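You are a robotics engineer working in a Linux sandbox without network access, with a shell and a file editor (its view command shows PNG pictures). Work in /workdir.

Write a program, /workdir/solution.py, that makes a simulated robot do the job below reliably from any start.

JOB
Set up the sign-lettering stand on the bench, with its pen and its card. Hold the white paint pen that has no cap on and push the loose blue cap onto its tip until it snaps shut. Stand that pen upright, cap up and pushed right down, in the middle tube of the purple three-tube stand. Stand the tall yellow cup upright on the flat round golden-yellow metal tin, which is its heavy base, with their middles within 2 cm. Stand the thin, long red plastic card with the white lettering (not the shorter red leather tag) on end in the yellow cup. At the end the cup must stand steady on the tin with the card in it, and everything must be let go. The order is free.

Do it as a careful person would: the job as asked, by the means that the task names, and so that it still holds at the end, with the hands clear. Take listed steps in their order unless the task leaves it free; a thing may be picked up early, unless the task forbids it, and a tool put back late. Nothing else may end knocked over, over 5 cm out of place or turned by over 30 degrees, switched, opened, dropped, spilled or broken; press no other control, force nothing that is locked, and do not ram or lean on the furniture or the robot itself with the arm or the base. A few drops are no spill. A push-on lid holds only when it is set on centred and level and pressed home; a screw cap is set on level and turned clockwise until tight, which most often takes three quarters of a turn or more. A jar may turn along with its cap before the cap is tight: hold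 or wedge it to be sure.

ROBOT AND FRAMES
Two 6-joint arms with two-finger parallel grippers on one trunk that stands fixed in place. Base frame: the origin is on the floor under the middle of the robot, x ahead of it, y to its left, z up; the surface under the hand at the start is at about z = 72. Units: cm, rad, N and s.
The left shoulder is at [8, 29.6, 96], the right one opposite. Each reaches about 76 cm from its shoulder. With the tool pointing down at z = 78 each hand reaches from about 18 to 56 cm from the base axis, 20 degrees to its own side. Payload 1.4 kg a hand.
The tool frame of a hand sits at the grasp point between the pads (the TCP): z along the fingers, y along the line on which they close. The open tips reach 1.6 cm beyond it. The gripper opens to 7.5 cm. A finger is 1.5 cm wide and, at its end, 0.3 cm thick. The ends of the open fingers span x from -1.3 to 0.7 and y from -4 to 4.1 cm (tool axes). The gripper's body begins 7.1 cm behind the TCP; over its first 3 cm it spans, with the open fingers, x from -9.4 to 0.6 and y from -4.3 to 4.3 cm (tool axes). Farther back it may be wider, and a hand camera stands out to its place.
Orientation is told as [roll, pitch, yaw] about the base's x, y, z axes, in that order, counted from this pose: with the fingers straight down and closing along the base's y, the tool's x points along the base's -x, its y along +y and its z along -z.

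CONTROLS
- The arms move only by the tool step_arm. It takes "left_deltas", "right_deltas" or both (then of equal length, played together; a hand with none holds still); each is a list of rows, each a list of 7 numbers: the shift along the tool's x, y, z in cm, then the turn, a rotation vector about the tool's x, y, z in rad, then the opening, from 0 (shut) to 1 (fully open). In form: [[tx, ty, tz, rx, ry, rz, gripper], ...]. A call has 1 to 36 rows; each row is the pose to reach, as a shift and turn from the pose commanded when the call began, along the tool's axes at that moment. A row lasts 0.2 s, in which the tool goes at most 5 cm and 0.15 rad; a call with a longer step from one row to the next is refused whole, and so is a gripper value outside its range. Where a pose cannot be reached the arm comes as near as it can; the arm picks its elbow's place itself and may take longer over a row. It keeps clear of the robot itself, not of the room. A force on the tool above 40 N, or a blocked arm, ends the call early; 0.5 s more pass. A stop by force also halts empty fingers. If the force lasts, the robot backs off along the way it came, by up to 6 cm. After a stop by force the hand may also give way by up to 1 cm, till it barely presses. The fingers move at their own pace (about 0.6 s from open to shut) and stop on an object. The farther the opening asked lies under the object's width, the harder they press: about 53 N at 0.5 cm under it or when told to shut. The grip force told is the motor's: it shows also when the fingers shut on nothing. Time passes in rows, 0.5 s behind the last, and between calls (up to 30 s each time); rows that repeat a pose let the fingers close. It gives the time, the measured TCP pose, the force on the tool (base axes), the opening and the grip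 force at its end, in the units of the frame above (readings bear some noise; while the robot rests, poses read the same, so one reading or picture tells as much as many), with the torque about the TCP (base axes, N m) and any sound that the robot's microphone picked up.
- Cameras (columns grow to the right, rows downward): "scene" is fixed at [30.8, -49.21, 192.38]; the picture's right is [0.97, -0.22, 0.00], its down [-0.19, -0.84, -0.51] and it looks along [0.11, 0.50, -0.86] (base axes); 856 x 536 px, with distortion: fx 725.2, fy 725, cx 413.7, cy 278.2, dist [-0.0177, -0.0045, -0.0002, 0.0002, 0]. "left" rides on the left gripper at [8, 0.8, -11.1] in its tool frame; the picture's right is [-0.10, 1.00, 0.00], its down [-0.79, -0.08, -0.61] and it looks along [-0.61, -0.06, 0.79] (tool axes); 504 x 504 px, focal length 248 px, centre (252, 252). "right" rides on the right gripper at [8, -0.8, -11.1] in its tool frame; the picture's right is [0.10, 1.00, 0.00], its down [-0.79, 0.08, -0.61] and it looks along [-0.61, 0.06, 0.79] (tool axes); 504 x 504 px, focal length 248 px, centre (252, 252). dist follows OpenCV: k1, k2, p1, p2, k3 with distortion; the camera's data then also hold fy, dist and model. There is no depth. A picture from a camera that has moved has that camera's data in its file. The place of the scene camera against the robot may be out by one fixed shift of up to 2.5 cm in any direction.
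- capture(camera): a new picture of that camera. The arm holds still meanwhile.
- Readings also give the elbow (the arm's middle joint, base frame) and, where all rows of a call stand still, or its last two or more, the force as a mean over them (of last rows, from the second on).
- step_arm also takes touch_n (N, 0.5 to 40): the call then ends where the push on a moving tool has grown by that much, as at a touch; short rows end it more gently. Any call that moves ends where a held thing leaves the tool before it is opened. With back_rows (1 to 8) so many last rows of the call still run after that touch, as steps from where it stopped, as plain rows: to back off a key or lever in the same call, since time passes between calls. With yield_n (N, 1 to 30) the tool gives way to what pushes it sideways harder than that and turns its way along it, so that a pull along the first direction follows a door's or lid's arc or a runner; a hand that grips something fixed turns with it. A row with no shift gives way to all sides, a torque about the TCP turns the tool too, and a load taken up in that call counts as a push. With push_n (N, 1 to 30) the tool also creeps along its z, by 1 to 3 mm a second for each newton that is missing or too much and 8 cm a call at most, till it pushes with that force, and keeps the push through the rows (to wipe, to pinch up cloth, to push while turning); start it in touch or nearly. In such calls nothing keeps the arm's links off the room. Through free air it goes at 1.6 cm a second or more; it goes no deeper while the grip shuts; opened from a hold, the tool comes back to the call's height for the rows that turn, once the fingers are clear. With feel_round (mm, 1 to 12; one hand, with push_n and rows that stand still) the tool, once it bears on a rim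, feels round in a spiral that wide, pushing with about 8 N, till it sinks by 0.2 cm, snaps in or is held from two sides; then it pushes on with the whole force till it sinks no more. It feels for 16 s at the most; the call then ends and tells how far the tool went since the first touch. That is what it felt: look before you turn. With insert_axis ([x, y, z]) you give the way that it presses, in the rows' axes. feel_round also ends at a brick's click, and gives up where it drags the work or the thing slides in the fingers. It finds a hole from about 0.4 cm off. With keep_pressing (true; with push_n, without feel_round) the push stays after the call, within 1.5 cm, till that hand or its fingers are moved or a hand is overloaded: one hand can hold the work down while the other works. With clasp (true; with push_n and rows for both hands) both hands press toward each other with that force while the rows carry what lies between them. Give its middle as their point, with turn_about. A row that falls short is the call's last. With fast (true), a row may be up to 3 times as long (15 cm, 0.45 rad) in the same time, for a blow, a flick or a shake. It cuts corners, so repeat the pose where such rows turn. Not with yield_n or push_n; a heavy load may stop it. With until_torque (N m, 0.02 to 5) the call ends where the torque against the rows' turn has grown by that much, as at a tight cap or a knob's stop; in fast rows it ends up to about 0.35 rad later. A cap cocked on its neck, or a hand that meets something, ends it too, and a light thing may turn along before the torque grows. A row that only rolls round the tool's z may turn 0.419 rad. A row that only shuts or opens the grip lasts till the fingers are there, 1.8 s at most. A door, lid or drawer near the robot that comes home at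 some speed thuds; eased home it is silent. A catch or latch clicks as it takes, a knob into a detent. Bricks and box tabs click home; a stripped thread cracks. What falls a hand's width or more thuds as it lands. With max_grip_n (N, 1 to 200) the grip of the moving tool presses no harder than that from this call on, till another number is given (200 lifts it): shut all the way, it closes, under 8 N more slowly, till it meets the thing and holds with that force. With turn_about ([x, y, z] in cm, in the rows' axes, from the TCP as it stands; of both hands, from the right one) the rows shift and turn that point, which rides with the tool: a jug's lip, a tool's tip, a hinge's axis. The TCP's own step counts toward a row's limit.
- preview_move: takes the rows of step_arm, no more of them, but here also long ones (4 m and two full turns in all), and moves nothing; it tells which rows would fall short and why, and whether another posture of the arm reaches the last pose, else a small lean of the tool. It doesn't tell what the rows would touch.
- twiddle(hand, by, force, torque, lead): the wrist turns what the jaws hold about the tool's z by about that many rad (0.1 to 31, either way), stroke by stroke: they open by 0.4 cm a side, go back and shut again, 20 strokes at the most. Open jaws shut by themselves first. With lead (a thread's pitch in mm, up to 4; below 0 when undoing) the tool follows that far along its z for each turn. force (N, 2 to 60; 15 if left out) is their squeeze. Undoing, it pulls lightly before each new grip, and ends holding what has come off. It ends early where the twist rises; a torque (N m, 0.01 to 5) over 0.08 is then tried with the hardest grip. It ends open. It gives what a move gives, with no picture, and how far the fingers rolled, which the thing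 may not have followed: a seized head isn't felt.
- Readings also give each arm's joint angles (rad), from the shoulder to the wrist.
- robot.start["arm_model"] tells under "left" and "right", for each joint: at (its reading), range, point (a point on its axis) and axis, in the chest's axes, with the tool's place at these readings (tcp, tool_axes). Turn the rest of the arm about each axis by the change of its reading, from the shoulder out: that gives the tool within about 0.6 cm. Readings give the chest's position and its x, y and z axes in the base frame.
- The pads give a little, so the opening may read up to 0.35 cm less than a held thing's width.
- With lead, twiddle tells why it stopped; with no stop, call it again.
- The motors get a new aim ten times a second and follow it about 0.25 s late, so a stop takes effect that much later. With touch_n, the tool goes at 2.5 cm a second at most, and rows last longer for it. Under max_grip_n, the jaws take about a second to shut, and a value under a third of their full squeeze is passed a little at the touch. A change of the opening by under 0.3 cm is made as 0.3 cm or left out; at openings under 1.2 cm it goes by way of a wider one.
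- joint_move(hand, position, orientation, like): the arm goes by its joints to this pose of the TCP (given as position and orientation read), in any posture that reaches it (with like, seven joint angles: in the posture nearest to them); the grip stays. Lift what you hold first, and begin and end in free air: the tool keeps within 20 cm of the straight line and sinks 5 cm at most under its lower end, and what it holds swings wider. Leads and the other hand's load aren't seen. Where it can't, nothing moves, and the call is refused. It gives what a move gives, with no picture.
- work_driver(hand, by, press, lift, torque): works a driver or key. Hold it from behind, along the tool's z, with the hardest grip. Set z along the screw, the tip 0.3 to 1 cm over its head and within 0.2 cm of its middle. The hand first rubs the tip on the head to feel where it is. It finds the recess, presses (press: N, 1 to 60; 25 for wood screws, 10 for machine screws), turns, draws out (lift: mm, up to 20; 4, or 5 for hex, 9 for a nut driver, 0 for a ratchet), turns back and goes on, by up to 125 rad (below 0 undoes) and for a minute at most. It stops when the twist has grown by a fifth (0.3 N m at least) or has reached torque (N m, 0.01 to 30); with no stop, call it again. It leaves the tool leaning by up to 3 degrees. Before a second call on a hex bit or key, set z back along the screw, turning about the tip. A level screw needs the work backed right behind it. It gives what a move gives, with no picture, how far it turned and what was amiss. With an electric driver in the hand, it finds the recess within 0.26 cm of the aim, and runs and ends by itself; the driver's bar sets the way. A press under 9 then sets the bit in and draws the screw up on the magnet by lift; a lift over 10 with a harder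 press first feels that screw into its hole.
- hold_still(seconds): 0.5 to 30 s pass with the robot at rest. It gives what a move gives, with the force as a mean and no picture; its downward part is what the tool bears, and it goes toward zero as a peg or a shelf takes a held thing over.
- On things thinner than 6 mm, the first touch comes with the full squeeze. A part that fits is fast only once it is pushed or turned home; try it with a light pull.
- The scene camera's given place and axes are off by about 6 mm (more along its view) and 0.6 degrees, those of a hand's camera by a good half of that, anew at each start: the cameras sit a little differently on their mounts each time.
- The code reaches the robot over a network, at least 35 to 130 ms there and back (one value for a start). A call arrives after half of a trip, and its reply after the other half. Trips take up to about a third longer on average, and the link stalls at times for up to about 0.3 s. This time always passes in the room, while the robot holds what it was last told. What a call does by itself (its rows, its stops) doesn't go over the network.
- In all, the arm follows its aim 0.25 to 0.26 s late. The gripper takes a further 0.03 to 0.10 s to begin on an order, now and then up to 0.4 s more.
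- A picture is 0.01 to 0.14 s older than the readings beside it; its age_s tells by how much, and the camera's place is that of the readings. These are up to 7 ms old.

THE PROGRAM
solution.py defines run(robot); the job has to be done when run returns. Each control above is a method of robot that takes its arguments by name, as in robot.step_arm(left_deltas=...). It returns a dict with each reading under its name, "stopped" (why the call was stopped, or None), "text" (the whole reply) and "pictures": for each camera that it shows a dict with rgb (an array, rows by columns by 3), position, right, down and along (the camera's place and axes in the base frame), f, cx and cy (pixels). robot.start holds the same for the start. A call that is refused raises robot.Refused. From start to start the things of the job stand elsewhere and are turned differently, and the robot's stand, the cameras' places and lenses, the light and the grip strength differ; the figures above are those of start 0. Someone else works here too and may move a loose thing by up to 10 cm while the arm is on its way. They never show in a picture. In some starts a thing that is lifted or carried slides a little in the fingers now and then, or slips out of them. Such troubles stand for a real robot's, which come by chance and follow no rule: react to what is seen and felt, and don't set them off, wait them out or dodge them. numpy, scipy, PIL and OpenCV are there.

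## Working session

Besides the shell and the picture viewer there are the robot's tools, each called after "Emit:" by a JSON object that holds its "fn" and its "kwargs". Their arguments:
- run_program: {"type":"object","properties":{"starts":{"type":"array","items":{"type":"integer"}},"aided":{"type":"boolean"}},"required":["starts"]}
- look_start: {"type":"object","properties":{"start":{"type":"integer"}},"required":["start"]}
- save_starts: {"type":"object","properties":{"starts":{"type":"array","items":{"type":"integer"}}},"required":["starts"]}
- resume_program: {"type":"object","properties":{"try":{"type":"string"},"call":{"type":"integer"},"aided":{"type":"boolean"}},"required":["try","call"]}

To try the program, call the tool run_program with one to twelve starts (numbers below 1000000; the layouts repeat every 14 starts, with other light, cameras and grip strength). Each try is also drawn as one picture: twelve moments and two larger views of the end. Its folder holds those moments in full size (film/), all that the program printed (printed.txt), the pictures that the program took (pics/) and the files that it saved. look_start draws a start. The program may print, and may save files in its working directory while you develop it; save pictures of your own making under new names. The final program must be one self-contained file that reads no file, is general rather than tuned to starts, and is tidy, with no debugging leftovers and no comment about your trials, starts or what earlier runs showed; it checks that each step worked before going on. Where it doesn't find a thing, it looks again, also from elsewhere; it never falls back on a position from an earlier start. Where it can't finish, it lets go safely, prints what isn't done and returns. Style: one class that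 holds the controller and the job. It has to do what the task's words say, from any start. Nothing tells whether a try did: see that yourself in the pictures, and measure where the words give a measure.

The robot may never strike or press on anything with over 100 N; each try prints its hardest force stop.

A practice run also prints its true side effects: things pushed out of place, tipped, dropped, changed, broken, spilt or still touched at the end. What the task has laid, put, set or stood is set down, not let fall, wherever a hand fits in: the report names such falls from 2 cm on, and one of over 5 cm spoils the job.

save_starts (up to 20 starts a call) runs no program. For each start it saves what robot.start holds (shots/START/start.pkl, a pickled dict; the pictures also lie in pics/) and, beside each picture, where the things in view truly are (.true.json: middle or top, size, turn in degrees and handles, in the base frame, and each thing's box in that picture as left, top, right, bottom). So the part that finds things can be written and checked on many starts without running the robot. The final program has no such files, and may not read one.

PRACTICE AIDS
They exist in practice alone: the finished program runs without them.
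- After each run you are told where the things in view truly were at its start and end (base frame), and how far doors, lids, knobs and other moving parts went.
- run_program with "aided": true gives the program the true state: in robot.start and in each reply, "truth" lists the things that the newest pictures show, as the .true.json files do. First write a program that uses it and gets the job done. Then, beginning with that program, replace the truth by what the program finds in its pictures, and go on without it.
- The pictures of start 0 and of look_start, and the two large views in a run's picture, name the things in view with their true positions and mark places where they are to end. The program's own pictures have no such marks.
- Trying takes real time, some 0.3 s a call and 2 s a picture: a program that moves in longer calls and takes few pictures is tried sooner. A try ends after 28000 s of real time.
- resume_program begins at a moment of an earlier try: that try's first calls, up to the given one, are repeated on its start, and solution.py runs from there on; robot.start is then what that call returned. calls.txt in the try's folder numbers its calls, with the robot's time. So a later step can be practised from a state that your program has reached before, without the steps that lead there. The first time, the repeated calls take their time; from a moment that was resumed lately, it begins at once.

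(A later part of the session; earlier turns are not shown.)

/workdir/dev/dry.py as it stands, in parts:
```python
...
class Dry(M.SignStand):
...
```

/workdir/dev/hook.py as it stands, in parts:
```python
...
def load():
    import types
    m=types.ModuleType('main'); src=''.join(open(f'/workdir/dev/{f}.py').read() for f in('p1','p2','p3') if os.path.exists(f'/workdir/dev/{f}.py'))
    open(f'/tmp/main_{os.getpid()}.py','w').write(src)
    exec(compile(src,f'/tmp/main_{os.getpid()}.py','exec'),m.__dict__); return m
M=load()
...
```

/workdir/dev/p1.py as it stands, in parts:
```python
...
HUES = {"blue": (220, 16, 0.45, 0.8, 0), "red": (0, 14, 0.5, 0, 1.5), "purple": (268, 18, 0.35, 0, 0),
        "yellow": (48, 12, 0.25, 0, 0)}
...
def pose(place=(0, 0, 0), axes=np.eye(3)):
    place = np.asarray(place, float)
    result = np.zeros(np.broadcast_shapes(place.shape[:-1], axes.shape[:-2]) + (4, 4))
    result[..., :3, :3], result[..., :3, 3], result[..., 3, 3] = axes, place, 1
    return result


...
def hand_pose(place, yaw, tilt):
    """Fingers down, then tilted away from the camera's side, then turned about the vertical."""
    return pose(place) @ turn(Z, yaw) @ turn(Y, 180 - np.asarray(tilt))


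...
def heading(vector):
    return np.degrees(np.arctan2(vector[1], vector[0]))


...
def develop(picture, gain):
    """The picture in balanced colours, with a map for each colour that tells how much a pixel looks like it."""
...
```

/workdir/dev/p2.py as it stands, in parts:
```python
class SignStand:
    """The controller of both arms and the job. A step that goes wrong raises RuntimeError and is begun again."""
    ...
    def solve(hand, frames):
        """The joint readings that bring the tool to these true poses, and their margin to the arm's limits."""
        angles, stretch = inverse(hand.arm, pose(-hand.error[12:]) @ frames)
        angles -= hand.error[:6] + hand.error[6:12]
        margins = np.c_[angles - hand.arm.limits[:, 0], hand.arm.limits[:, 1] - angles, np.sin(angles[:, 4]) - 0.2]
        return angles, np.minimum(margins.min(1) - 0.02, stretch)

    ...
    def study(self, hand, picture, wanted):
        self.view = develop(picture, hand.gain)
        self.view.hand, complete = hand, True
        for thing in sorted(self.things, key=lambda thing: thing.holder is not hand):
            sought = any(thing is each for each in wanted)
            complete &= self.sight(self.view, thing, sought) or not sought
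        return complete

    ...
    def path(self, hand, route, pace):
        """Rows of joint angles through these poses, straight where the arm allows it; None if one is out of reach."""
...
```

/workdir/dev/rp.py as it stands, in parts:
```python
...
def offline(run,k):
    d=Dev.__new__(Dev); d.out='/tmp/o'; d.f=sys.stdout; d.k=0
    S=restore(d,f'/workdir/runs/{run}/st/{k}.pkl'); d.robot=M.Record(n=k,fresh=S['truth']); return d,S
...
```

```bash
cd /workdir; cat dev/hook.py dev/stub.py dev/l2.sh dev/rp.py; cat dev/reg.py | head -80; ls runs | tail -15
```

```text
"dev subclass: logging and overlays"
import sys,os,pickle,time,copy
import numpy as np, cv2
np.set_printoptions(precision=2,suppress=True,linewidth=170)
NAMES={'stand':'paint pen stand','tin':'wax tin','cup':'pen cup','card':'colour swatch','pen':'paint pen','cap':'paint pen cap'}
def load():
    import types
    m=types.ModuleType('main'); src=''.join(open(f'/workdir/dev/{f}.py').read() for f in('p1','p2','p3') if os.path.exists(f'/workdir/dev/{f}.py'))
    open(f'/tmp/main_{os.getpid()}.py','w').write(src)
    exec(compile(src,f'/tmp/main_{os.getpid()}.py','exec'),m.__dict__); return m
M=load()
class Spy:
    def __init__(s,r): s.r=r; s.start=r.start; s.Refused=getattr(r,'Refused',Exception); s.n=0; s.truth={t['name']:t for t in r.start.get('truth',[])}; s.last=r.start; s.fresh=dict(s.truth)
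    def __getattr__(s,k):
        def f(**kw):
            rep=getattr(s.r,k)(**kw); s.n+=1
            if 'truth' in rep: s.fresh={t['name']:t for t in rep['truth']}; s.truth.update(s.fresh)
            if 'left_position' in rep: s.last=rep
            return rep
        return f
class Dev(M.SignStand):
    out='.'
    def __init__(s,robot):
        s.f=open(os.path.join(s.out,'log.txt'),'w'); s.k=0
        super().__init__(Spy(robot))
    def log(s,*a): print(f'[{s.robot.n}]',*a,file=s.f,flush=True)
    def fit(s,view,thing,guess,reaches):
        m=super().fit(view,thing,guess,reaches)
        if len(reaches)>2 and m.quality>s.best.get(thing.name,(None,0))[1]: s.best[thing.name]=(m,m.quality)
        return m
    def fuse(s,view,thing,match):
        z=thing.pose[:3,2].copy(); ok=super().fuse(view,thing,match)
        if z@thing.pose[:3,2]<-0.5: s.log('FLIP',thing.name)
        s.fused[thing.name]=(match,ok); s.view=view; return ok
    def study(s,hand,picture,wanted):
        s.best={};s.fused={}; t0=time.time()
        state=dict(things=s.things,hands=s.hands,cov=s.cov,hand=hand.name,picture=picture,wanted=[w.name for w in wanted],truth=s.robot.fresh,extra={k:getattr(s,k) for k in('capped','card_in','cap','heard') if hasattr(s,k)})
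        s.k=s.robot.n if s.robot.n else s.k-1
        if s.out=='.':
            os.makedirs('st',exist_ok=True); pickle.dump(state,open(f'st/{s.k}.pkl','wb'))
        r=super().study(hand,picture,wanted)
        o=cv2.resize(picture['rgb'][:335,:,::-1],None,fx=2,fy=2,interpolation=cv2.INTER_CUBIC); V=M.Record(focal=picture['f'],centre=np.array([picture['cx'],picture['cy']])); txt=[]
        for th in s.things:
            m,ok=s.fused.get(th.name,(s.best.get(th.name,(None,))[0],False))
            if m is None: continue
            for a,g in zip(M.project(V,m.points),m.good): cv2.circle(o,tuple(np.round((a+.5)*2-.5).astype(int)),1,((0,255,0) if ok else (0,255,255)) if g else (0,0,255),-1)
            t=s.robot.fresh.get(NAMES[th.name]); e=''
            if ok and t and 'centre' in t: e=str((s.where(th)[:3,3]-t['centre']).round(2)).replace('  ',' ')
            txt.append(f"{th.name}{'' if ok else '?'} q{m.quality:.2f} s{m.share:.1f} m{getattr(m,'misfit',-1):.0f}{e}")
        cv2.putText(o,f'{s.k} {hand.name}',(5,25),0,0.9,(255,0,255),2)
        os.makedirs(os.path.join(s.out,'ov'),exist_ok=True); cv2.imwrite(os.path.join(s.out,f'ov/{s.k:03d}.jpg'),o)
        s.log('look',hand.name[0],[w.name for w in wanted],r,'%.1fs'%(time.time()-t0),' | '.join(txt))
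        s.img=o
        return r
    def attempt(s,step,*a):
        if getattr(s,'fails',0)>=s.maxfail and step.__name__ not in('park','lay_down','recover','let_go'): return False
        r=super().attempt(step,*a); s.fails=getattr(s,'fails',0)+(not r); return r
    def recover(s):
        if getattr(s,'fails',0)<s.maxfail: super().recover()
    maxfail=8
    def note(s,reply):
        super().note(reply)
        extra=[l for l in reply['text'].split('\n') if not l.startswith(('left_','right_','t:','chest','left joints','right joints','truth'))]
        if extra or reply['stopped']: s.log('  reply',reply['stopped'],extra)
def traced(name):
    def f(s,*a,**k):
        d=lambda x:getattr(x,'name',None) or (str(x[:3,3].round(1)) if isinstance(x,np.ndarray) and x.shape==(4,4) else (str(x) if isinstance(x,(int,float,str)) else '.'))
        try: r=getattr(M.SignStand,name)(s,*a,**k)
        except RuntimeError as e:
            s.log('FAIL',name,*map(d,a),e); raise
        x=''
        if name in('move','travel'):
            g=M.twist(a[1],s.tool(a[0])); x=f"err {g[:3]} {np.degrees(g[3:]).round(1)} F{s.robot.last[a[0].name+'_wrist_force']}"
        if name=='grip': x=f"w {a[0].width} f {s.robot.last[a[0].name+'_finger_force']}"
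        if name in('hook_on','press_home'): x=f'{r} {s.cap_offset()} {np.degrees((M.inv(s.where(s.pen))@s.where(s.cap))[:2,2])}'
        if name in('take','red_in_cup'): x=r
        s.log(name,*map(d,a),x); return r
    f.__name__=name; return f
for n in 'move travel grip take put release meet hand_over find cap_pen stand_pen stand_cup stand_card hook_on press_home lay_down red_in_cup fetch'.split():
    if hasattr(M.SignStand,n): setattr(Dev,n,traced(n))

class Drop(Dev):
    """practice only: lets a load fall once, half way through its nth carry"""
    plan=None; maxfail=6
    def play(s,hand,rows):
        if s.plan and hand.load is not None and len(rows)>12:
            name='capped' if hand.load is s.pen and s.capped else hand.load.name
            if name==s.plan[0]:
                s.nth=getattr(s,'nth',0)+1
                if s.nth==s.plan[1]:
                    share,tip=s.plan[2:]; s.plan=None; k=int(len(rows)*share); Dev.play(s,hand,rows[:k]); key=hand.name+'_deltas'
                    w=min(1,(hand.width+2)/7.5); up=s.tool(hand)[2,:3]*(3 if tip else 0); ax=(s.tool(hand)[:3,:3].T@np.cross(np.cross(M.Z,s.tool(hand)[:3,1]),M.Z)) if 0 else np.array([1.,0,0])
                    R=[[*map(float,up*a),*map(float,ax*tip*a),0.] for a in np.linspace(0,1,10)[1:]]
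                    s.robot.step_arm(**{key:R+[R[-1][:6]+[w]]*5+[[*map(float,up*(1+2*a)),*R[-1][3:6],w] for a in (.3,.6,1)]*bool(tip)+([[*map(float,up*3*a),*map(float,ax*tip*a),w] for a in np.linspace(1,0,10)[1:]] if tip else [])})
                    s.log('DROPPED',name); return Dev.play(s,hand,rows[k:] if len(rows)>k else rows[-1:])
        return Dev.play(s,hand,rows)
import sys
sys.path.insert(0,'/workdir/dev')
import hook
def run(robot):
    hook.Dev(robot).run()
#!/bin/bash
# l2.sh run pattern thing lines
awk "/$2/{f=1} f" /workdir/runs/$1/log.txt | python3 -c "
import sys,re
keep='$3'.split(',')
for l in list(sys.stdin)[:${4:-30}]:
    l=re.sub(r' +',' ',l.rstrip())
    if ' look ' in l:
        m=re.match(r'(.*? [\d.]+s) ?(.*)',l); l=m[1]+' '+' | '.join(p for p in m[2].split(' | ') if p.split(' ')[0].rstrip('?') in keep)
    if re.match(r'\[\d+\] (move|travel)',l): l=l.split(' err')[0]+' e'+l.split(' err')[1].split(']')[0]+']'
    print(l[:210])
"
"replay saved looks: rp.py run k[,k..] [thing] ; a+b runs them in sequence"
import sys;sys.path.insert(0,'/workdir/dev')
from hook import *
from crop import zoom,sheet
def restore(d,path,robot=None):
    S=pickle.load(open(path,'rb')); cat=M.catalogue()
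    d.finger,d.fixed=M.gripper_parts(); d.things=S['things']; d.hands=tuple(S['hands']); d.left,d.right=d.hands; d.cov=S['cov']; d.heard=''; d.capped=d.card_in=False; d.failures=0; d.chance=np.random.default_rng(0); d.first_seen={t.name:t.pose[0,3] for t in d.things if t.pose is not None and not t.holder}
    for k,v in S.get('extra',{}).items(): setattr(d,k,v)
    for t in d.things:
        capped=t.name=='pen' and t.parts[-1].corners[:,2].max()>6.5
        for k,v in vars(cat[t.name]).items():
            if k not in('pose','holder','freedom','doubt','origin') and not(capped and hasattr(t,k)) or not hasattr(t,k): setattr(t,k,v)
        if t.freedom.ndim==1: t.freedom=np.diag(t.freedom)
        setattr(d,t.name,t)
    return S
def offline(run,k):
    d=Dev.__new__(Dev); d.out='/tmp/o'; d.f=sys.stdout; d.k=0
    S=restore(d,f'/workdir/runs/{run}/st/{k}.pkl'); d.robot=M.Record(n=k,fresh=S['truth']); return d,S
def replay(run,ks):
    d,S=offline(run,ks[0])
    for k in ks:
        S=pickle.load(open(f'/workdir/runs/{run}/st/{k}.pkl','rb')); d.robot.n=k; d.robot.fresh=S['truth']
        for h,g in zip(d.hands,S['hands']): d.follow(h,M.forward(h.arm,g.angles)[0]); h.width=g.width
        d.study(getattr(d,S['hand']),S['picture'],[getattr(d,n) for n in S['wanted']])
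        yield d,S
if __name__=='__main__':
    ims=[]
    for grp in sys.argv[2].split(','):
        for d,S in replay(sys.argv[1],[int(k) for k in grp.split('+')]):
            if d.cap.holder and d.pen.holder and not d.capped: print('   offset',d.cap_offset(),np.degrees((M.inv(d.where(d.pen))@d.where(d.cap))[:2,2]))
            if len(sys.argv)>3:
                ms=[d.fused[n][0] if n in d.fused else d.best[n][0] for n in sys.argv[3].split(',') if n in d.best]
                if ms: ims.append(zoom(S['picture']['rgb'],M.Record(points=np.vstack([m.points for m in ms]),good=np.concatenate([m.good for m in ms]))))
            else: ims.append(d.img)
    if ims: sheet(ims,min(len(ims),4 if len(sys.argv)>3 else 2))
def resume(robot,run,k):
    d=Dev.__new__(Dev); d.f=open('log.txt','w'); d.k=0; d.robot=Spy(robot); d.robot.n=k
    S=restore(d,f'/workdir/runs/{run}/st/{k}.pkl'); d.robot.fresh=S['truth']
    d.study(getattr(d,S['hand']),S['picture'],[getattr(d,n) for n in S['wanted']]); return d
"replay all saved looks of runs: lists wanted things not seen / large errors"
import sys,glob,io;sys.path.insert(0,'/workdir/dev')
import rp
from rp import *
cv2.imwrite=lambda *a:None
def one(f):
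    run,k=f.split('/')[-3],int(f.split('/')[-1][:-4]); d,S=offline(run,k); d.f=io.StringIO()
    old={t.name:(None if t.pose is None else d.where(t)[:3,3].copy(),t.doubt) for t in d.things}
    W=[getattr(d,n) for n in S['wanted']]; ok=d.study(getattr(d,S['hand']),S['picture'],W); out=[]
    for t in d.things:
        seen=d.fused.get(t.name,(0,False))[1]; T=S['truth'].get(NAMES[t.name]); q=d.best.get(t.name,(None,0))[1]
        if t.name in S['wanted'] and not seen: out.append(f'{t.name} UNSEEN q{q:.2f}'+(f' s{d.best[t.name][0].share:.2f}' if q else ''))
        elif t.name in S['wanted'] and q<(0.62 if t.holder else 0.74): out.append(f'{t.name} weak q{q:.2f}')
        if t.doubt>old[t.name][1]: out.append(f'{t.name} DOUBT')
        if seen and T and 'centre' in T:
            e=np.linalg.norm(d.where(t)[:3,3]-T['centre']); e0=9 if old[t.name][0] is None else np.linalg.norm(old[t.name][0]-T['centre'])
            if e>e0+0.4 or e>1.8: out.append(f'{t.name} ERR {e0:.1f}->{e:.1f} q{q:.2f}')
    return f'{run} {k} {S["hand"][0]} '+'; '.join(out) if out else None
if __name__=='__main__':
    from multiprocessing import Pool
    lim=int(os.environ.get('LIM',9999))
    fs=[f for a in sys.argv[1:] for r in sorted(glob.glob(f'/workdir/runs/{a}*')) for f in sorted(glob.glob(r+'/st/*.pkl'),key=lambda f:int(f.split('/')[-1][:-4])) if int(f.split('/')[-1][:-4])<lim]
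    with Pool(2) as P:
        for r in P.imap(one,fs):
            if r: print(r)
    print(len(fs),'looks')
020_start45
020_start46
020_start51
021_start1000
021_start1001
021_start1002
021_start1003
021_start1004
021_start1005
021_start1006
021_start1007
021_start1008
021_start1009
021_start1010
021_start1011
```

```bash
cd /workdir; cat dev/dry.py; cat dev/cardseq.py; nproc
```

```text
"kinematic dry run: dry.py layouts [nperturb]"
import sys,pickle,time,io,contextlib;sys.path.insert(0,'/workdir/dev')
import numpy as np
from hook import M,NAMES
from numpy.linalg import inv,norm
np.set_printoptions(precision=1,suppress=True,linewidth=200)
CL,LAY=pickle.load(open('/workdir/dev/clutter.pkl','rb'))
class R:
    class Refused(Exception): pass
class Dry(M.SignStand):
    def __init__(s,k,rng=None,which=None,mode=None):
        r=R(); r.start=pickle.load(open(f'/workdir/shots/{k}/start.pkl','rb')); super().__init__(r)
        L=LAY[k]; st=np.array(L['paint pen stand']['centre'])*[1,1,0]; s.t=0; s.note_=[]; s.ctx=[]; s.mode=mode
        s.cl=[(n,M.pose(np.r_[(c+st)[:2],0])@M.turn(M.Z,yaw),M.block((-z[0]/2,z[0]/2),(-z[1]/2,z[1]/2),f) if abs(z[0]-z[1])>0.3 else M.lathe([(z[0]/2,f[0]),(z[0]/2,f[1])])) for n,c,z,yaw,tilt,f in CL]
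        s.edge=st[0]-21
        for t in s.things:
            T=L[NAMES[t.name]]; yaw={'pen':T['yaw']-90,'stand':0}.get(t.name,T['yaw'])
            t.pose=M.pose(np.r_[T['centre'][:2],72])@M.turn(M.Z,yaw)@t.rests[0]
        s.desc=''; s.first_seen={t.name:t.pose[0,3] for t in s.things}
        if which=='capped':
            which='pen'; s.capped=True; s.pen.parts=[s.pen.parts[0],M.cap_body(M.CAP_SEAT)]; s.things=s.things[:-1]; s.pen.pose[:2,3]=st[:2]+[-9,0]
        if which:
            t=getattr(s,which); p0=t.pose
            for _ in range(200):
                d=rng.normal(size=2); d*=rng.uniform(4,10)/norm(d); yaw=rng.uniform(-30,30) if mode!='drop' else rng.uniform(-180,180)
                t.pose=M.pose(np.r_[p0[:2,3]+d,72])@M.turn(M.Z,yaw)@M.pose(axes=p0[:3,:3],place=[0,0,p0[2,3]-72])
                if mode=='drop': t.pose=M.pose(np.r_[p0[:2,3]+d,72])@M.turn(M.Z,yaw)@t.rests[0 if which=='card' else -1]
                pts=np.vstack([M.apply(t.pose,p.cover) for p in t.parts])
                if pts[:,0].min()>s.edge and s.dist(pts,[(f,p) for f,p in s.bodies([t,*s.hands])]+[(f,p) for n,f,p in s.cl]).min()>1: break
            s.desc=f'{which} {d} {yaw:.0f}'
        s.worst={}; s.edges={}
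    def dist(s,pts,obs):
        out=[]
        for f,p in obs:
            pl=p.planes@inv(f); out.append((pts@pl[:,:3].T+pl[:,3]).max(1).min() if norm(pts[:,:2]-f[:2,3],axis=1).min()<14 else 9)
        return np.array(out)
    def study(s,*a): return True
    def look(s,hand,*w):
        for t in s.things: t.doubt=0
        s.t+=1; return True
    def red_in_cup(s):
        return norm(s.card.pose[:2,3]-s.cup.pose[:2,3])<2 and any(s.inspect(h,M.apply(s.cup.pose,s.cup.rim*M.Z),9,slant=0) for h in s.nearest_first(s.cup.pose[:3,3]))
    def trim(s,*a): pass
    def press_home(s): return True
    def hook_on(s,d):
        for dd in (0,180,90,270):
            side=M.rot(np.radians(dd)*M.Z)@M.X; lean=np.radians(13)*np.cross(side,M.Z)
            for h in (M.PEN_TIP+2,M.PEN_NECK):
                if s.solve(s.left,s.cap_pose(h*M.Z,lean))[1][0]<-0.015: s.note_.append(f'hook{dd} unreachable')
        s.move(s.left,s.cap_pose(M.PEN_SHOULDER*M.Z))
        if MEET: s.note_.append(str([s.where(s.pen)[:3,3],s.where(s.pen)[:3,2],s.left.angles,s.right.angles,[round(float(s.solve(h,s.tool(h))[1][0]),2) for h in s.hands]]).replace('array',''))
        return True
    def grasp(s,hand,thing,width):
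        s.w=width; return super().grasp(hand,thing,width)
    def drive(s,paths,**o):
        for hand,path in paths:
            prev=M.forward(hand.arm,hand.aim)[0]
            for row in path:
                f=M.forward(hand.arm,row)[0]; g=M.twist(prev,f); prev=f
                if norm(g[:3])>5 or norm(g[3:])>0.15: s.note_.append(f'ROW {norm(g[:3]):.1f} {norm(g[3:]):.2f}')
            for row in path[::2]:
                tool=s.kinematics(hand,row)[0]
                pts=np.vstack([M.apply(f,p.cover) for f,p in s.hand_bodies(hand,tool,hand.width)]+([M.apply(tool@hand.load.pose,p.cover) for p in hand.load.parts] if hand.load else []))
                if hand.load:
                    fr=tool@hand.load.pose; e=s.edges.setdefault(hand.load.name,[99,0]); e[0]=min(e[0],round(float(fr[0,3]-s.edge))); e[1]=max(e[1],round(float(s.bottom(hand.load,fr)-72)))
                if pts[:,2].min()<84:
                    d=s.dist(pts,[(f,p) for n,f,p in s.cl])
                    if d.min()<1: k=(s.cl[d.argmin()][0],'/'.join(s.ctx)); s.worst[k]=min(s.worst.get(k,9),round(float(d.min()),1))
            hand.aim=hand.angles=np.array(path[-1]); s.t+=0.2*len(path)+0.6
            hand.width=hand.opening if hand.opening>0 else (hand.width if hand.load else s.w)
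def wrap(n):
    def f(s,*a,**k):
        s.ctx.append(n+':'+','.join(x.name for x in a if hasattr(x,'name')))
        if n in('lay_down',) and a[0].load or n in('hand_over',): s.note_.append(s.ctx[-1])
        if VERB: print('  '*len(s.ctx),s.ctx[-1])
        try: return getattr(M.SignStand,n)(s,*a,**k)
        except RuntimeError as e:
            if not hasattr(e,'c'): e.c=1; s.note_.append(f"FAIL {'/'.join(s.ctx)}: {e}")
            raise
        finally: s.ctx.pop()
    f.__name__=n; return f
VERB=False; import os; MEET=os.environ.get('MEET')
for n in 'take put meet hand_over lay_down make_way park inspect cap_pen stand_pen stand_cup stand_card'.split(): setattr(Dry,n,wrap(n))
def one(a):
    k,seed,which,mode=a; t0=time.time()
    d=Dry(k,np.random.default_rng(seed),which,mode)
    with contextlib.redirect_stdout(io.StringIO() if not VERB else sys.stdout): d.run()
    n=[]
    for x in d.note_:
        if x not in n and x not in('lay_down:right','hand_over:card'): n.append(x)
    return f"{k}/{seed} {d.desc} {'ok' if not d.undone() else 'UNDONE'} t{d.t:.0f} cpu{time.time()-t0:.0f} p{d.note_.count('hand_over:card')} l{sum(x.startswith('lay') for x in d.note_)} {n[:4]} {d.worst or ''} {d.edges if os.environ.get('EDGE') else ''}"
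if __name__=='__main__':
    from multiprocessing import Pool
    ks=eval(sys.argv[1]); jobs=[(k,0,None,None) for k in ks]
    if len(sys.argv)>2: jobs=[(k,100*k+i,w,sys.argv[4] if len(sys.argv)>4 else None) for w in sys.argv[2].split(',') for k in ks for i in eval(sys.argv[3])]
    if len(jobs)==1: VERB=True; print(one(jobs[0]))
    else:
        with Pool(2) as P:
            for r in P.imap(one,jobs): print(r,flush=True)
"replay the looks while the card is held; errors of centre and axis"
import sys,glob,io;sys.path.insert(0,'/workdir/dev')
from rp import *
from multiprocessing import Pool
def one(run):
    ks=sorted(int(os.path.basename(f)[:-4]) for f in glob.glob(f'/workdir/runs/{run}/st/*.pkl')); seqs=[];prev=None
    for k in ks:
        S=pickle.load(open(f'/workdir/runs/{run}/st/{k}.pkl','rb')); c=[t for t in S['things'] if t.name=='card'][0]
        key=c.holder and (c.holder.name,c.holder.held_width>1)
        if key and key!=prev: seqs.append((key,[]))
        if key: seqs[-1][1].append(k)
        prev=key
    out=[]
    for key,seq in seqs:
        so=sys.stdout; sys.stdout=io.StringIO()
        for d,S in replay(run,seq):
            t=S['truth'].get('colour swatch')
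            if not t: continue
            W=d.where(d.card); ref=d.tin.pose[:3,3]-d.robot.fresh.get('wax tin',{'centre':None})['centre'] if 'wax tin' in d.robot.fresh else None
            tilt=np.degrees(np.arccos(abs(W[2,0])))
            out.append((run,d.k,key[1],W[:3,3]-t['centre'],ref,d.fused.get('card',(d.best.get('card',(M.NO_MATCH,))[0],False))[0].quality,d.fused.get('card',(0,False))[1],'cup' in S['wanted'],M.apply(W,-3.73*M.Z)[2]-t['foot_top_z'][0]))
        sys.stdout=so
    return out
if __name__=='__main__':
    runs=[os.path.basename(r) for r in sorted(glob.glob('/workdir/runs/021*')+glob.glob('/workdir/runs/019*')+glob.glob('/workdir/runs/017*')+glob.glob('/workdir/runs/020*'))]
    with Pool(2) as P: R=sum(P.map(one,runs),[])
    for name,sel in(('edges',[r for r in R if r[2]]),('faces',[r for r in R if not r[2]]),('put',[r for r in R if r[7] and r[4] is not None])):
        E=np.array([r[3]-(r[4] if name=='put' else 0) for r in sel]); print(name,len(sel),'fused',sum(r[6] for r in sel),'q',np.percentile([r[5] for r in sel],[5,25,50]),'mean',E.mean(0),'sd',E.std(0),'max',np.abs(E).max(0))
    print([(r[0][9:],r[1],round(float(r[3][2]),1)) for r in R if abs(r[3][2])>0.45])
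2
```

```bash
cd /workdir; export OMP_NUM_THREADS=1 OPENBLAS_NUM_THREADS=1; grep -n "hand_over\|^\[19[0-9]\]\|^\[20[0-9]\]\|^\[21[0-9]\]" runs/021_start1011/log.txt | cut -c1-260 | head -40; python3 dev/rp.py 021_start1011 200
```

```text
155:[177] FAIL hand_over card the card has slipped out of the left hand
171:[190] look l ['card'] True 0.0s stand? q0.97 s0.3 m-1 | card q1.00 s1.0 m1[-0.14 0.69 -0.05]
172:[191] move left [37.1 30.3 74.4] err [-0.02 -0.02 -0.02] [-0.   0.1 -0.1] F[1.9, 0.9, 0.8]
173:[192] look l ['card'] True 0.1s stand? q0.92 s0.2 m-1 | card q1.00 s1.0 m0[-0.14 0.69 -0.05]
174:[193] move left [37.1 30.  73.6] err [-0.07  0.03  0.27] [-0.   0.1  0.2] F[-0.9, 1.9, 5.6]
175:[194] grip left 0 25 w 2.9 f 22.0
176:[195] move left [37.1 30.  75.3] err [-0.12 -0.16 -0.22] [ 0.   0.3 -0.1] F[0.2, 0.3, -2.7]
177:[196] look l ['card'] True 0.1s stand q0.92 s0.4 m3[-0.07 0.65 0.02] | card q0.94 s0.8 m0[-0.03 0.82 -0.07]
178:[196] take left card True
179:[196] fetch left card 
180:[196] lay_down right 
181:[197] grip right 2.3 w 2.26 f 0.1
182:[199] travel left [43.2  6.1 81.9] err [-0.12  0.01 -0.06] [ 0.3  0.5 -0. ] F[-2.4, 0.3, 2.0]
183:[200] look l ['card'] True 0.3s stand q0.91 s0.4 m4[-0.09 0.66 0.02] | tin q1.00 s0.4 m1[-0.02 0.61 0.03] | cup q0.94 s0.6 m3[-0.02 0.6 -0.02] | card q0.97 s1.0 m24[ 0.44 0.29 -2.2 ] | pen q0.83 s0.6 m7[-0.14 0.68 0.03]
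184:[200] FAIL travel right [42.4 -7.1 80.3] the right hand has no clear way
185:[200] FAIL meet left . 0.3 the right hand has no clear way
186:[200] FAIL hand_over card the right hand has no clear way
187:[200] FAIL stand_card the right hand has no clear way
188:[201] lay_down right 
189:[202] grip right 2.3 w 2.26 f 0.0
190:[203] travel left [45.  -2.7 89.3] err [-0.26 -0.15  0.31] [-0.1 -1.  -0.7] F[-3.4, 1.2, 1.2]
191:[204] look l ['card'] True 0.1s cup q0.95 s0.4 m3[-0.02 0.6 -0.01] | card q0.62 s1.0 m4[ 0.42 -0.48 -2.05]
192:[205] travel right [ 48.  -15.7  92. ] err [0.18 0.2  0.21] [-0.4 -0.2  0.1] F[-0.6, -2.1, 1.5]
193:[205] meet left . 0.3 
194:[206] look r ['card'] True 0.1s stand? q1.00 s0.2 m-1 | tin? q0.92 s0.2 m-1 | cup q1.00 s0.6 m2[-0.05 0.63 -0.01] | card q1.00 s0.9 m4178[-0.04 0.71 -0.07] | pen q0.92 s0.6 m2[-0.13 0.67 0.03]
195:[207] move right [ 46.3 -21.   93.8] err [ 0.09  0.39 -0.2 ] [-0.6  0.   0.1] F[0.9, 1.0, -2.8]
196:[207] FAIL hand_over card the card couldn't be handed over
197:[207] FAIL stand_card the card couldn't be handed over
198:[210] travel left [38.6  1.7 76.3] err [-0.07  0.08  0.09] [-0.  -0.2  0. ] F[-1.0, -0.7, 0.5]
199:[211] look l ['card'] True 0.1s stand? q1.00 s0.2 m-1 | tin q1.00 s0.6 m1[-0.04 0.64 0.03] | cup? q1.00 s0.2 m-1 | card q1.00 s0.8 m2[-0.23 0.59 0.12]
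200:[212] move left [38.6  1.7 73.6] err [-0.15  0.11  0.36] [ 0.3  0.1 -0.1] F[-1.4, 0.5, 2.3]
201:[214] grip left 4.5 w 4.49 f 0.0
202:[215] move left [35.8  0.4 80.3] err [-0.24  0.15 -0.35] [ 0.2  0.3 -0.1] F[0.4, 0.3, -2.3]
203:[215] release left 
204:[216] look l ['card'] True 0.1s stand q1.00 s0.5 m2[-0.11 0.68 0.02] | tin q1.00 s0.7 m2[-0.04 0.64 0.03] | cup? q1.00 s0.3 m-1 | card q1.00 s1.0 m1[-0.05 0.7 -0.04]
205:[216] lay_down left 
206:[216] lay_down right 
207:[216] lay_down left 
208:[217] grip left 4.95 w 4.9 f 0.1
209:[218] travel left [37.4  1.1 80.5] err [-0.04  0.    0.23] [-0.3 -0.3 -0.1] F[-2.7, 3.9, 0.2]
[200] look l ['card'] True 0.3s stand q0.91 s0.4 m4[-0.09 0.66 0.02] | tin q1.00 s0.4 m1[-0.02 0.61 0.03] | cup q0.94 s0.6 m3[-0.02 0.6 -0.02] | card q0.93 s1.0 m5[ 0.31 -0.52 -2.06] | pen q0.83 s0.6 m7[-0.14 0.68 0.03]
```

View /workdir/view/a.png

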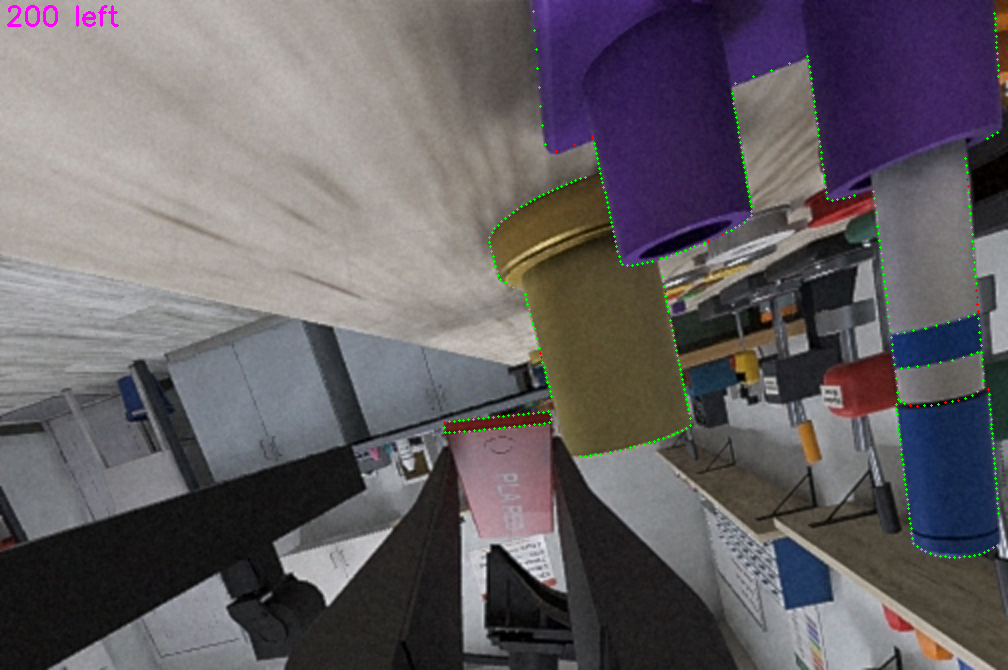

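```bash
cd /workdir; export OMP_NUM_THREADS=1 OPENBLAS_NUM_THREADS=1; cat > /tmp/q.py <<'E'
import sys;sys.path.insert(0,'/workdir/dev')
from rp import *
d,S=offline('021_start1011',200)
orig=M.SignStand.fit
def fit(s,view,thing,guess,reaches):
    m=orig(s,view,thing,guess,reaches)
    if thing.name=='card' and len(reaches)>2 and m.quality: print(reaches,round(m.quality,2),round(m.share,2),'cos',round(abs(m.frame[:3,0]@m.frame[:3,3])/M.norm(m.frame[:3,3]),2),m.frame[:3,3])
    return m
M.SignStand.fit=fit
d.study(d.left,S['picture'],[d.card])
rgb=S['picture']['rgb'].astype(np.float32)*d.left.gain
for p in [(225,240),(240,260),(255,260),(262,265),(262,250)]:
    print(p,cv2.cvtColor(rgb[p[0]-1:p[0]+2,p[1]-1:p[1]+2].mean((0,1))[None,None],cv2.COLOR_RGB2HSV)[0,0], d.view.like['red'][p])
E
python3 /tmp/q.py
```

```text
(4, 3, 2, 2) 0.44 0.82 cos 0.5 [ 0.13 -0.58 16.91]
(18, 12, 8, 5, 3, 2, 2) 0.4 0.81 cos 0.49 [ 0.13 -0.58 16.85]
(10, 8, 5, 4, 3, 2, 2) 0.93 1.0 cos 0.01 [-0.05 -2.86 17.33]
(10, 8, 5, 4, 3, 2, 2) 0.96 0.43 cos 0.02 [-0.15 -2.61 15.64]
(10, 8, 5, 4, 3, 2, 2) 0.51 1.0 cos 0.03 [-0.03 -2.73 17.1 ]
(10, 8, 5, 4, 3, 2, 2) 0.45 0.83 cos 0.4 [ 0.14 -1.03 17.05]
[200] look l ['card'] True 0.3s stand q0.91 s0.4 m4[-0.09 0.66 0.02] | tin q1.00 s0.4 m1[-0.02 0.61 0.03] | cup q0.94 s0.6 m3[-0.02 0.6 -0.02] | card q0.93 s1.0 m5[ 0.31 -0.52 -2.06] | pen q0.83 s0.6 m7[-0.14 0.68 0.03]
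(225, 240) [339.77   0.16 138.22] 0.0
(240, 260) [346.43   0.19 143.33] 0.022161612
(255, 260) [341.79   0.1  161.6 ] 0.0
(262, 265) [346.79   0.19 169.43] 0.15598235
(262, 250) [345.54   0.16 166.39] 0.0
```

```bash
cd /workdir; export OMP_NUM_THREADS=1 OPENBLAS_NUM_THREADS=1; cat > /tmp/q.py <<'E'
import sys,glob;sys.path.insert(0,'/workdir/dev')
from rp import *
rows=[]
for r in sorted(glob.glob('/workdir/runs/02[01]*')+glob.glob('/workdir/runs/01[79]*')):
    fs=sorted(glob.glob(r+'/st/*.pkl'),key=lambda f:int(f.split('/')[-1][:-4]))[::5]
    best=(0,None); 
    for f in fs:
        S=pickle.load(open(f,'rb')); h=[h for h in S['hands'] if h.name==S['hand']][0]; a=[]
        for g in(0,1.5):
            M.HUES['red']=(0,14,.5,0,g); a.append((M.develop(S['picture'],h.gain).like['red'][:322]>0.3).mean())
        if a[1]-a[0]>best[0]: best=(a[1]-a[0],f)
    rows.append(best)
rows.sort(reverse=True)
print([(round(a,3),f.split('/')[-3][4:],f.split('/')[-1]) for a,f in rows[:8]])
ims=[]
for a,f in rows[:4]:
    S=pickle.load(open(f,'rb')); h=[h for h in S['hands'] if h.name==S['hand']][0]
    L=M.develop(S['picture'],h.gain).like['red'][:322]; o=S['picture']['rgb'][:322,:,::-1].copy()
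    ims.append(np.hstack([o,np.dstack([(L*255).astype(np.uint8)]*3)]))
cv2.imwrite('/workdir/view/a.png',np.vstack(ims))
E
python3 /tmp/q.py
```

```text
[(np.float64(0.008), 'start36', '44.pkl'), (np.float64(0.008), 'start1011', '235.pkl'), (np.float64(0.007), 'start47', '48.pkl'), (np.float64(0.007), 'start1002', '43.pkl'), (np.float64(0.007), 'start1008', '118.pkl'), (np.float64(0.007), 'start33', '193.pkl'), (np.float64(0.007), 'start1006', '42.pkl'), (np.float64(0.006), 'start45', '97.pkl')]
```

View /workdir/view/a.png

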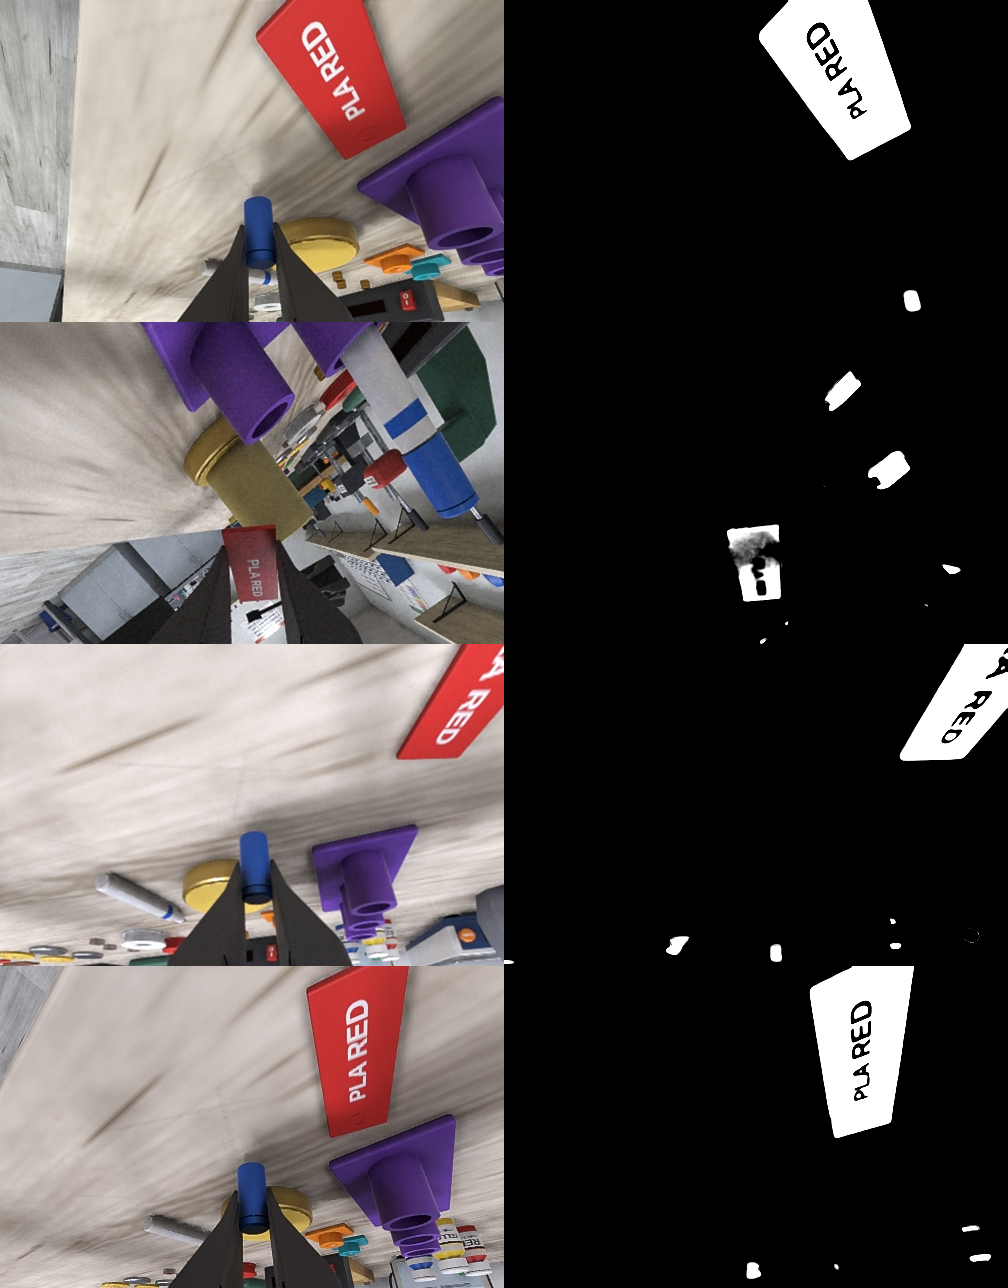

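```bash
cd /workdir; cat runs/021_start1004/printed.txt | head; dev/l2.sh 021_start1004 "hand_over card" card,cup 62 | cut -c1-170
```

```text
stand_card: a pose is out of reach
stand_card: the card couldn't be handed over
stand_card: the card couldn't be handed over
stand_card: the card can't be brought to the cup in this grip
The sign-lettering stand is set up.
[173] hand_over card
[173] lay_down left
[174] grip left 2.3 w 2.19 f 0.1
[175] travel left [33. 29.4 96. ] e [ 0.02 0.02 -0.19]
[176] travel right [49.2 3.4 89.6] e [-0. 0.01 -0.26]
[177] look r ['card'] True 0.1s cup q0.95 s0.3 m12[-0.25 -0.07 -0.09] | card q0.90 s0.8 m0[-0.32 -0.12 0.16]
[179] travel left [45.3 15.6 88.9] e [-0.1 -0.01 -0.19]
[179] meet right . 0.3
[180] look l ['card'] True 0.1s cup q0.96 s0.6 m3[-0.24 -0.07 -0.08] | card q1.00 s0.8 m43[-0.22 -0.05 -0.1 ]
[181] move left [44.6 11.2 90. ] e [ 0.04 -0.03 -0.01]
[182] look l ['card'] True 0.2s cup q0.95 s0.4 m3[-0.24 -0.06 -0.07] | card q0.88 s0.8 m2[-0.12 -0.14 -0.16]
[183] move left [45.8 10.2 89.4] e [-0.02 -0.04 -0.01]
[184] look l ['card'] True 0.1s cup q0.92 s0.4 m1[-0.24 -0.06 -0.07] | card q0.67 s0.8 m7[-0.16 -0.12 -0.17]
[185] move left [47.1 8.9 88.7] e [ 0.02 -0.06 0.13]
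[186] grip left 0 200 w 0.3 f 54.7
[187] grip right 1.3 w 1.29 f 0.2
[188] move right [47.6 -3.2 90.7] e [ 0.24 -0.05 -0.23]
[188] release right
[189] look l ['card'] True 0.1s cup q0.95 s0.4 m3[-0.24 -0.06 -0.06] | card q0.72 s1.0 m14[-0.44 0.05 -0.02]
[189] hand_over card
[190] travel right [ 33. -26. 96.] e [0.15 0.1 0.06]
[192] travel left [53.6 5.1 92.6] e [-0.03 -0.04 0.7 ]
[193] look l ['cup', 'card'] True 0.1s cup q0.94 s0.5 m2[-0.24 -0.06 -0.06] | card q1.00 s1.0 m30[-0.6 0.17 -0.51]
[193] FAIL move left [54.6 4.6 89.9] a pose is out of reach
[193] FAIL put card a pose is out of reach
[193] FAIL stand_card a pose is out of reach
[194] lay_down right
[195] grip right 2.3 w 2.31 f 0.1
[197] travel left [46.7 6.8 89.1] e [ 0.01 -0.02 -0.08]
[198] look l ['card'] True 0.1s cup? q1.00 s0.2 m-1 | card q0.73 s1.0 m4[-0.74 -0.41 0.24]
[199] travel right [48.9 -5.7 89.6] e [ 0.03 -0.05 -0.23]
[199] meet left . 0.3
[200] look r ['card'] True 0.1s cup? q0.76 s0.6 m-1 | card q0.69 s0.8 m97[-0.49 -0.43 0.15]
[201] move right [ 47.4 -11.4 91.1] e [-0.04 -0.03 -0.44]
[201] FAIL hand_over card the card couldn't be handed over
[201] FAIL stand_card the card couldn't be handed over
[202] lay_down right
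[203] grip right 2.3 w 2.31 f 0.0
[204] travel right [ 33. -26. 96.] e [-0.02 0.07 -0.06]
[205] travel left [45.9 7. 89.5] e [-0.1 -0.02 -0.13]
[206] look l ['card'] True 0.1s cup q0.92 s0.3 m2[-0.23 -0.05 -0.06] | card q0.86 s0.8 m27[-0.04 -0.62 -0.22]
[208] travel right [50.4 -5.3 88.6] e [-0.02 -0.05 -0.2 ]
[208] meet left . 0.3
[209] look r ['card'] True 0.1s cup q0.89 s0.6 m9[-0.24 -0.04 -0.04] | card q0.76 s0.8 m53[-0.4 -0.43 -0.03]
[210] move right [ 50. -11.4 89.5] e [ 0.11 0.04 -0.47]
[210] FAIL hand_over card the card couldn't be handed over
[210] FAIL stand_card the card couldn't be handed over
[212] travel right [ 33. -29. 96.] e [0.04 0.05 0. ]
[215] travel left [49.8 -4.9 78. ] e [-0.17 -0.06 -0.03]
[216] look l ['card'] True 0.1s cup? q0.96 s0.2 m-1 | card q0.80 s0.8 m6[-0.29 0.05 0.25]
[217] move left [50.1 -4.4 75.1] e [ 0.09 -0.22 0.43]
[219] grip left 1.3 w 1.32 f 0.1
[220] move left [43.9 -4. 78.6] e [-0.06 0.03 -0.41]
[220] release left
[221] look l ['card'] True 0.1s cup q0.98 s0.3 m2[-0.24 -0.04 -0.03] | card q1.00 s1.0 m2[-0.33 -0.09 -0.05]
[221] lay_down left
[221] lay_down right
[221] lay_down left
[222] grip left 4.95 w 4.92 f 0.0
[224] travel left [43.8 -5.1 79. ] e [-0.05 0.09 -0.34]
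[225] look l ['card'] True 0.1s cup? q1.00 s0.2 m-1 | card q0.97 s1.0 m2[-0.29 -0.1 -0.04]
[226] move left [45.7 -4.6 76.8] e [0.02 0.05 0.11]
```

```bash
cd /workdir; export OMP_NUM_THREADS=1 OPENBLAS_NUM_THREADS=1; cat > /tmp/q.py <<'E'
import sys;sys.path.insert(0,'/workdir/dev')
from dry import *
for k in range(14):
    d=Dry(k); print(k,{t.name:t.pose[:2,3].round(0).astype(int).tolist() for t in d.things}, d.left.arm.point[0], d.left.arm.point[1])
d=Dry(0); np.set_printoptions(precision=2)
for h in (3.5,1.5):
  for hand in d.hands:
    print(hand.name,h)
    for x in (47,50,53,56,59):
        row=[]
        for y in (-10,-5,0,5,10):
            place=np.array([x,y,83+h+6.53]); tilts=np.array([33,45])
            m=d.solve(hand,M.hand_pose(place,M.heading(place-hand.arm.point[0]),tilts))[1]; row.append('%5.2f/%5.2f'%tuple(m))
        print(x,'  '.join(row))
E
python3 /tmp/q.py; grep -h "wax tin" runs/021*/*.txt | head -3; ls runs/021_start1004
```

```text
0 {'stand': [54, 15], 'tin': [49, 4], 'cup': [53, 41], 'card': [49, 32], 'pen': [50, -5], 'cap': [48, -23]} [ 6.  30.  91.9] [ 8.  29.6 96. ]
1 {'stand': [54, 10], 'tin': [47, -2], 'cup': [50, 33], 'card': [52, 23], 'pen': [50, -10], 'cap': [48, -28]} [ 6.  30.  91.9] [ 8.  29.6 96. ]
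2 {'stand': [54, 10], 'tin': [49, -2], 'cup': [50, 28], 'card': [38, 28], 'pen': [50, -10], 'cap': [48, -28]} [ 6.  30.  91.9] [ 7.8 29.1 96. ]
3 {'stand': [54, 5], 'tin': [48, -7], 'cup': [46, 26], 'card': [37, 28], 'pen': [50, -15], 'cap': [48, -33]} [ 6.  30.  91.9] [ 7.8 29.2 96. ]
4 {'stand': [49, 5], 'tin': [40, -6], 'cup': [45, 31], 'card': [51, 16], 'pen': [45, -15], 'cap': [43, -33]} [ 6.  30.  91.9] [ 7.9 29.5 96. ]
5 {'stand': [54, 10], 'tin': [50, -1], 'cup': [53, 32], 'card': [37, 14], 'pen': [50, -10], 'cap': [48, -28]} [ 6.  30.  91.9] [ 7.8 29.1 96. ]
6 {'stand': [59, 15], 'tin': [53, 5], 'cup': [59, 28], 'card': [46, 22], 'pen': [55, -5], 'cap': [53, -23]} [ 6.  30.  91.9] [ 7.9 29.4 96. ]
7 {'stand': [59, 10], 'tin': [49, -2], 'cup': [60, 28], 'card': [57, 19], 'pen': [55, -10], 'cap': [53, -28]} [ 6.  30.  91.9] [ 7.8 29.1 96. ]
8 {'stand': [54, 10], 'tin': [50, -1], 'cup': [53, 35], 'card': [41, 10], 'pen': [50, -10], 'cap': [48, -28]} [ 6.  30.  91.9] [ 8.  29.5 96. ]
9 {'stand': [54, 10], 'tin': [50, -1], 'cup': [50, 34], 'card': [42, 33], 'pen': [50, -10], 'cap': [48, -28]} [ 6.  30.  91.9] [ 8.  29.7 96. ]
10 {'stand': [54, 15], 'tin': [52, 3], 'cup': [55, 38], 'card': [41, 22], 'pen': [50, -5], 'cap': [48, -23]} [ 6.  30.  91.9] [ 8.  29.7 96. ]
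11 {'stand': [49, 10], 'tin': [40, -1], 'cup': [43, 35], 'card': [33, 19], 'pen': [45, -10], 'cap': [43, -28]} [ 6.  30.  91.9] [ 8.  29.6 96. ]
12 {'stand': [54, 10], 'tin': [48, 0], 'cup': [50, 35], 'card': [40, 12], 'pen': [50, -10], 'cap': [48, -28]} [ 6.  30.  91.9] [ 7.8 29.1 96. ]
13 {'stand': [54, 15], 'tin': [49, 6], 'cup': [46, 33], 'card': [35, 19], 'pen': [50, -5], 'cap': [48, -23]} [ 6.  30.  91.9] [ 8.  29.8 96. ]
left 3.5
47  0.18/ 0.78   0.63/ 0.78   0.78/ 0.78   0.78/ 0.78   0.78/ 0.78
50 -0.12/ 0.63   0.33/ 0.78   0.72/ 0.78   0.78/ 0.78   0.78/ 0.78
53 -0.46/ 0.33   0.00/ 0.74   0.39/ 0.78   0.72/ 0.78   0.78/ 0.78
56 -0.81/-0.00  -0.35/ 0.42   0.04/ 0.78   0.37/ 0.78   0.64/ 0.78
59 -1.20/-0.35  -0.73/ 0.07  -0.33/ 0.44   0.00/ 0.74   0.27/ 0.78
right 3.5
47  0.78/ 0.78   0.78/ 0.78   0.78/ 0.78   0.63/ 0.78   0.19/ 0.78
50  0.78/ 0.78   0.78/ 0.78   0.72/ 0.78   0.33/ 0.78  -0.12/ 0.63
53  0.78/ 0.78   0.72/ 0.78   0.39/ 0.78   0.00/ 0.74  -0.46/ 0.33
56  0.64/ 0.78   0.37/ 0.78   0.04/ 0.78  -0.35/ 0.42  -0.81/-0.00
59  0.27/ 0.78   0.00/ 0.74  -0.33/ 0.44  -0.73/ 0.07  -1.20/-0.35
left 1.5
47  0.30/ 0.78   0.74/ 0.78   0.78/ 0.78   0.78/ 0.78   0.78/ 0.78
50 -0.01/ 0.73   0.44/ 0.78   0.78/ 0.78   0.78/ 0.78   0.78/ 0.78
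53 -0.34/ 0.42   0.11/ 0.78   0.50/ 0.78   0.78/ 0.78   0.78/ 0.78
56 -0.70/ 0.10  -0.24/ 0.52   0.15/ 0.78   0.48/ 0.78   0.75/ 0.78
59 -1.09/-0.25  -0.62/ 0.17  -0.22/ 0.53   0.11/ 0.78   0.38/ 0.78
right 1.5
47  0.78/ 0.78   0.78/ 0.78   0.78/ 0.78   0.74/ 0.78   0.30/ 0.78
50  0.78/ 0.78   0.78/ 0.78   0.78/ 0.78   0.44/ 0.78  -0.01/ 0.73
53  0.78/ 0.78   0.78/ 0.78   0.50/ 0.78   0.11/ 0.78  -0.34/ 0.42
56  0.75/ 0.78   0.48/ 0.78   0.15/ 0.78  -0.24/ 0.52  -0.70/ 0.10
59  0.38/ 0.78   0.11/ 0.78  -0.22/ 0.53  -0.62/ 0.17  -1.08/-0.25
calls.txt
film
film.png
log.txt
ov
pics
printed.txt
solution.py
st
```

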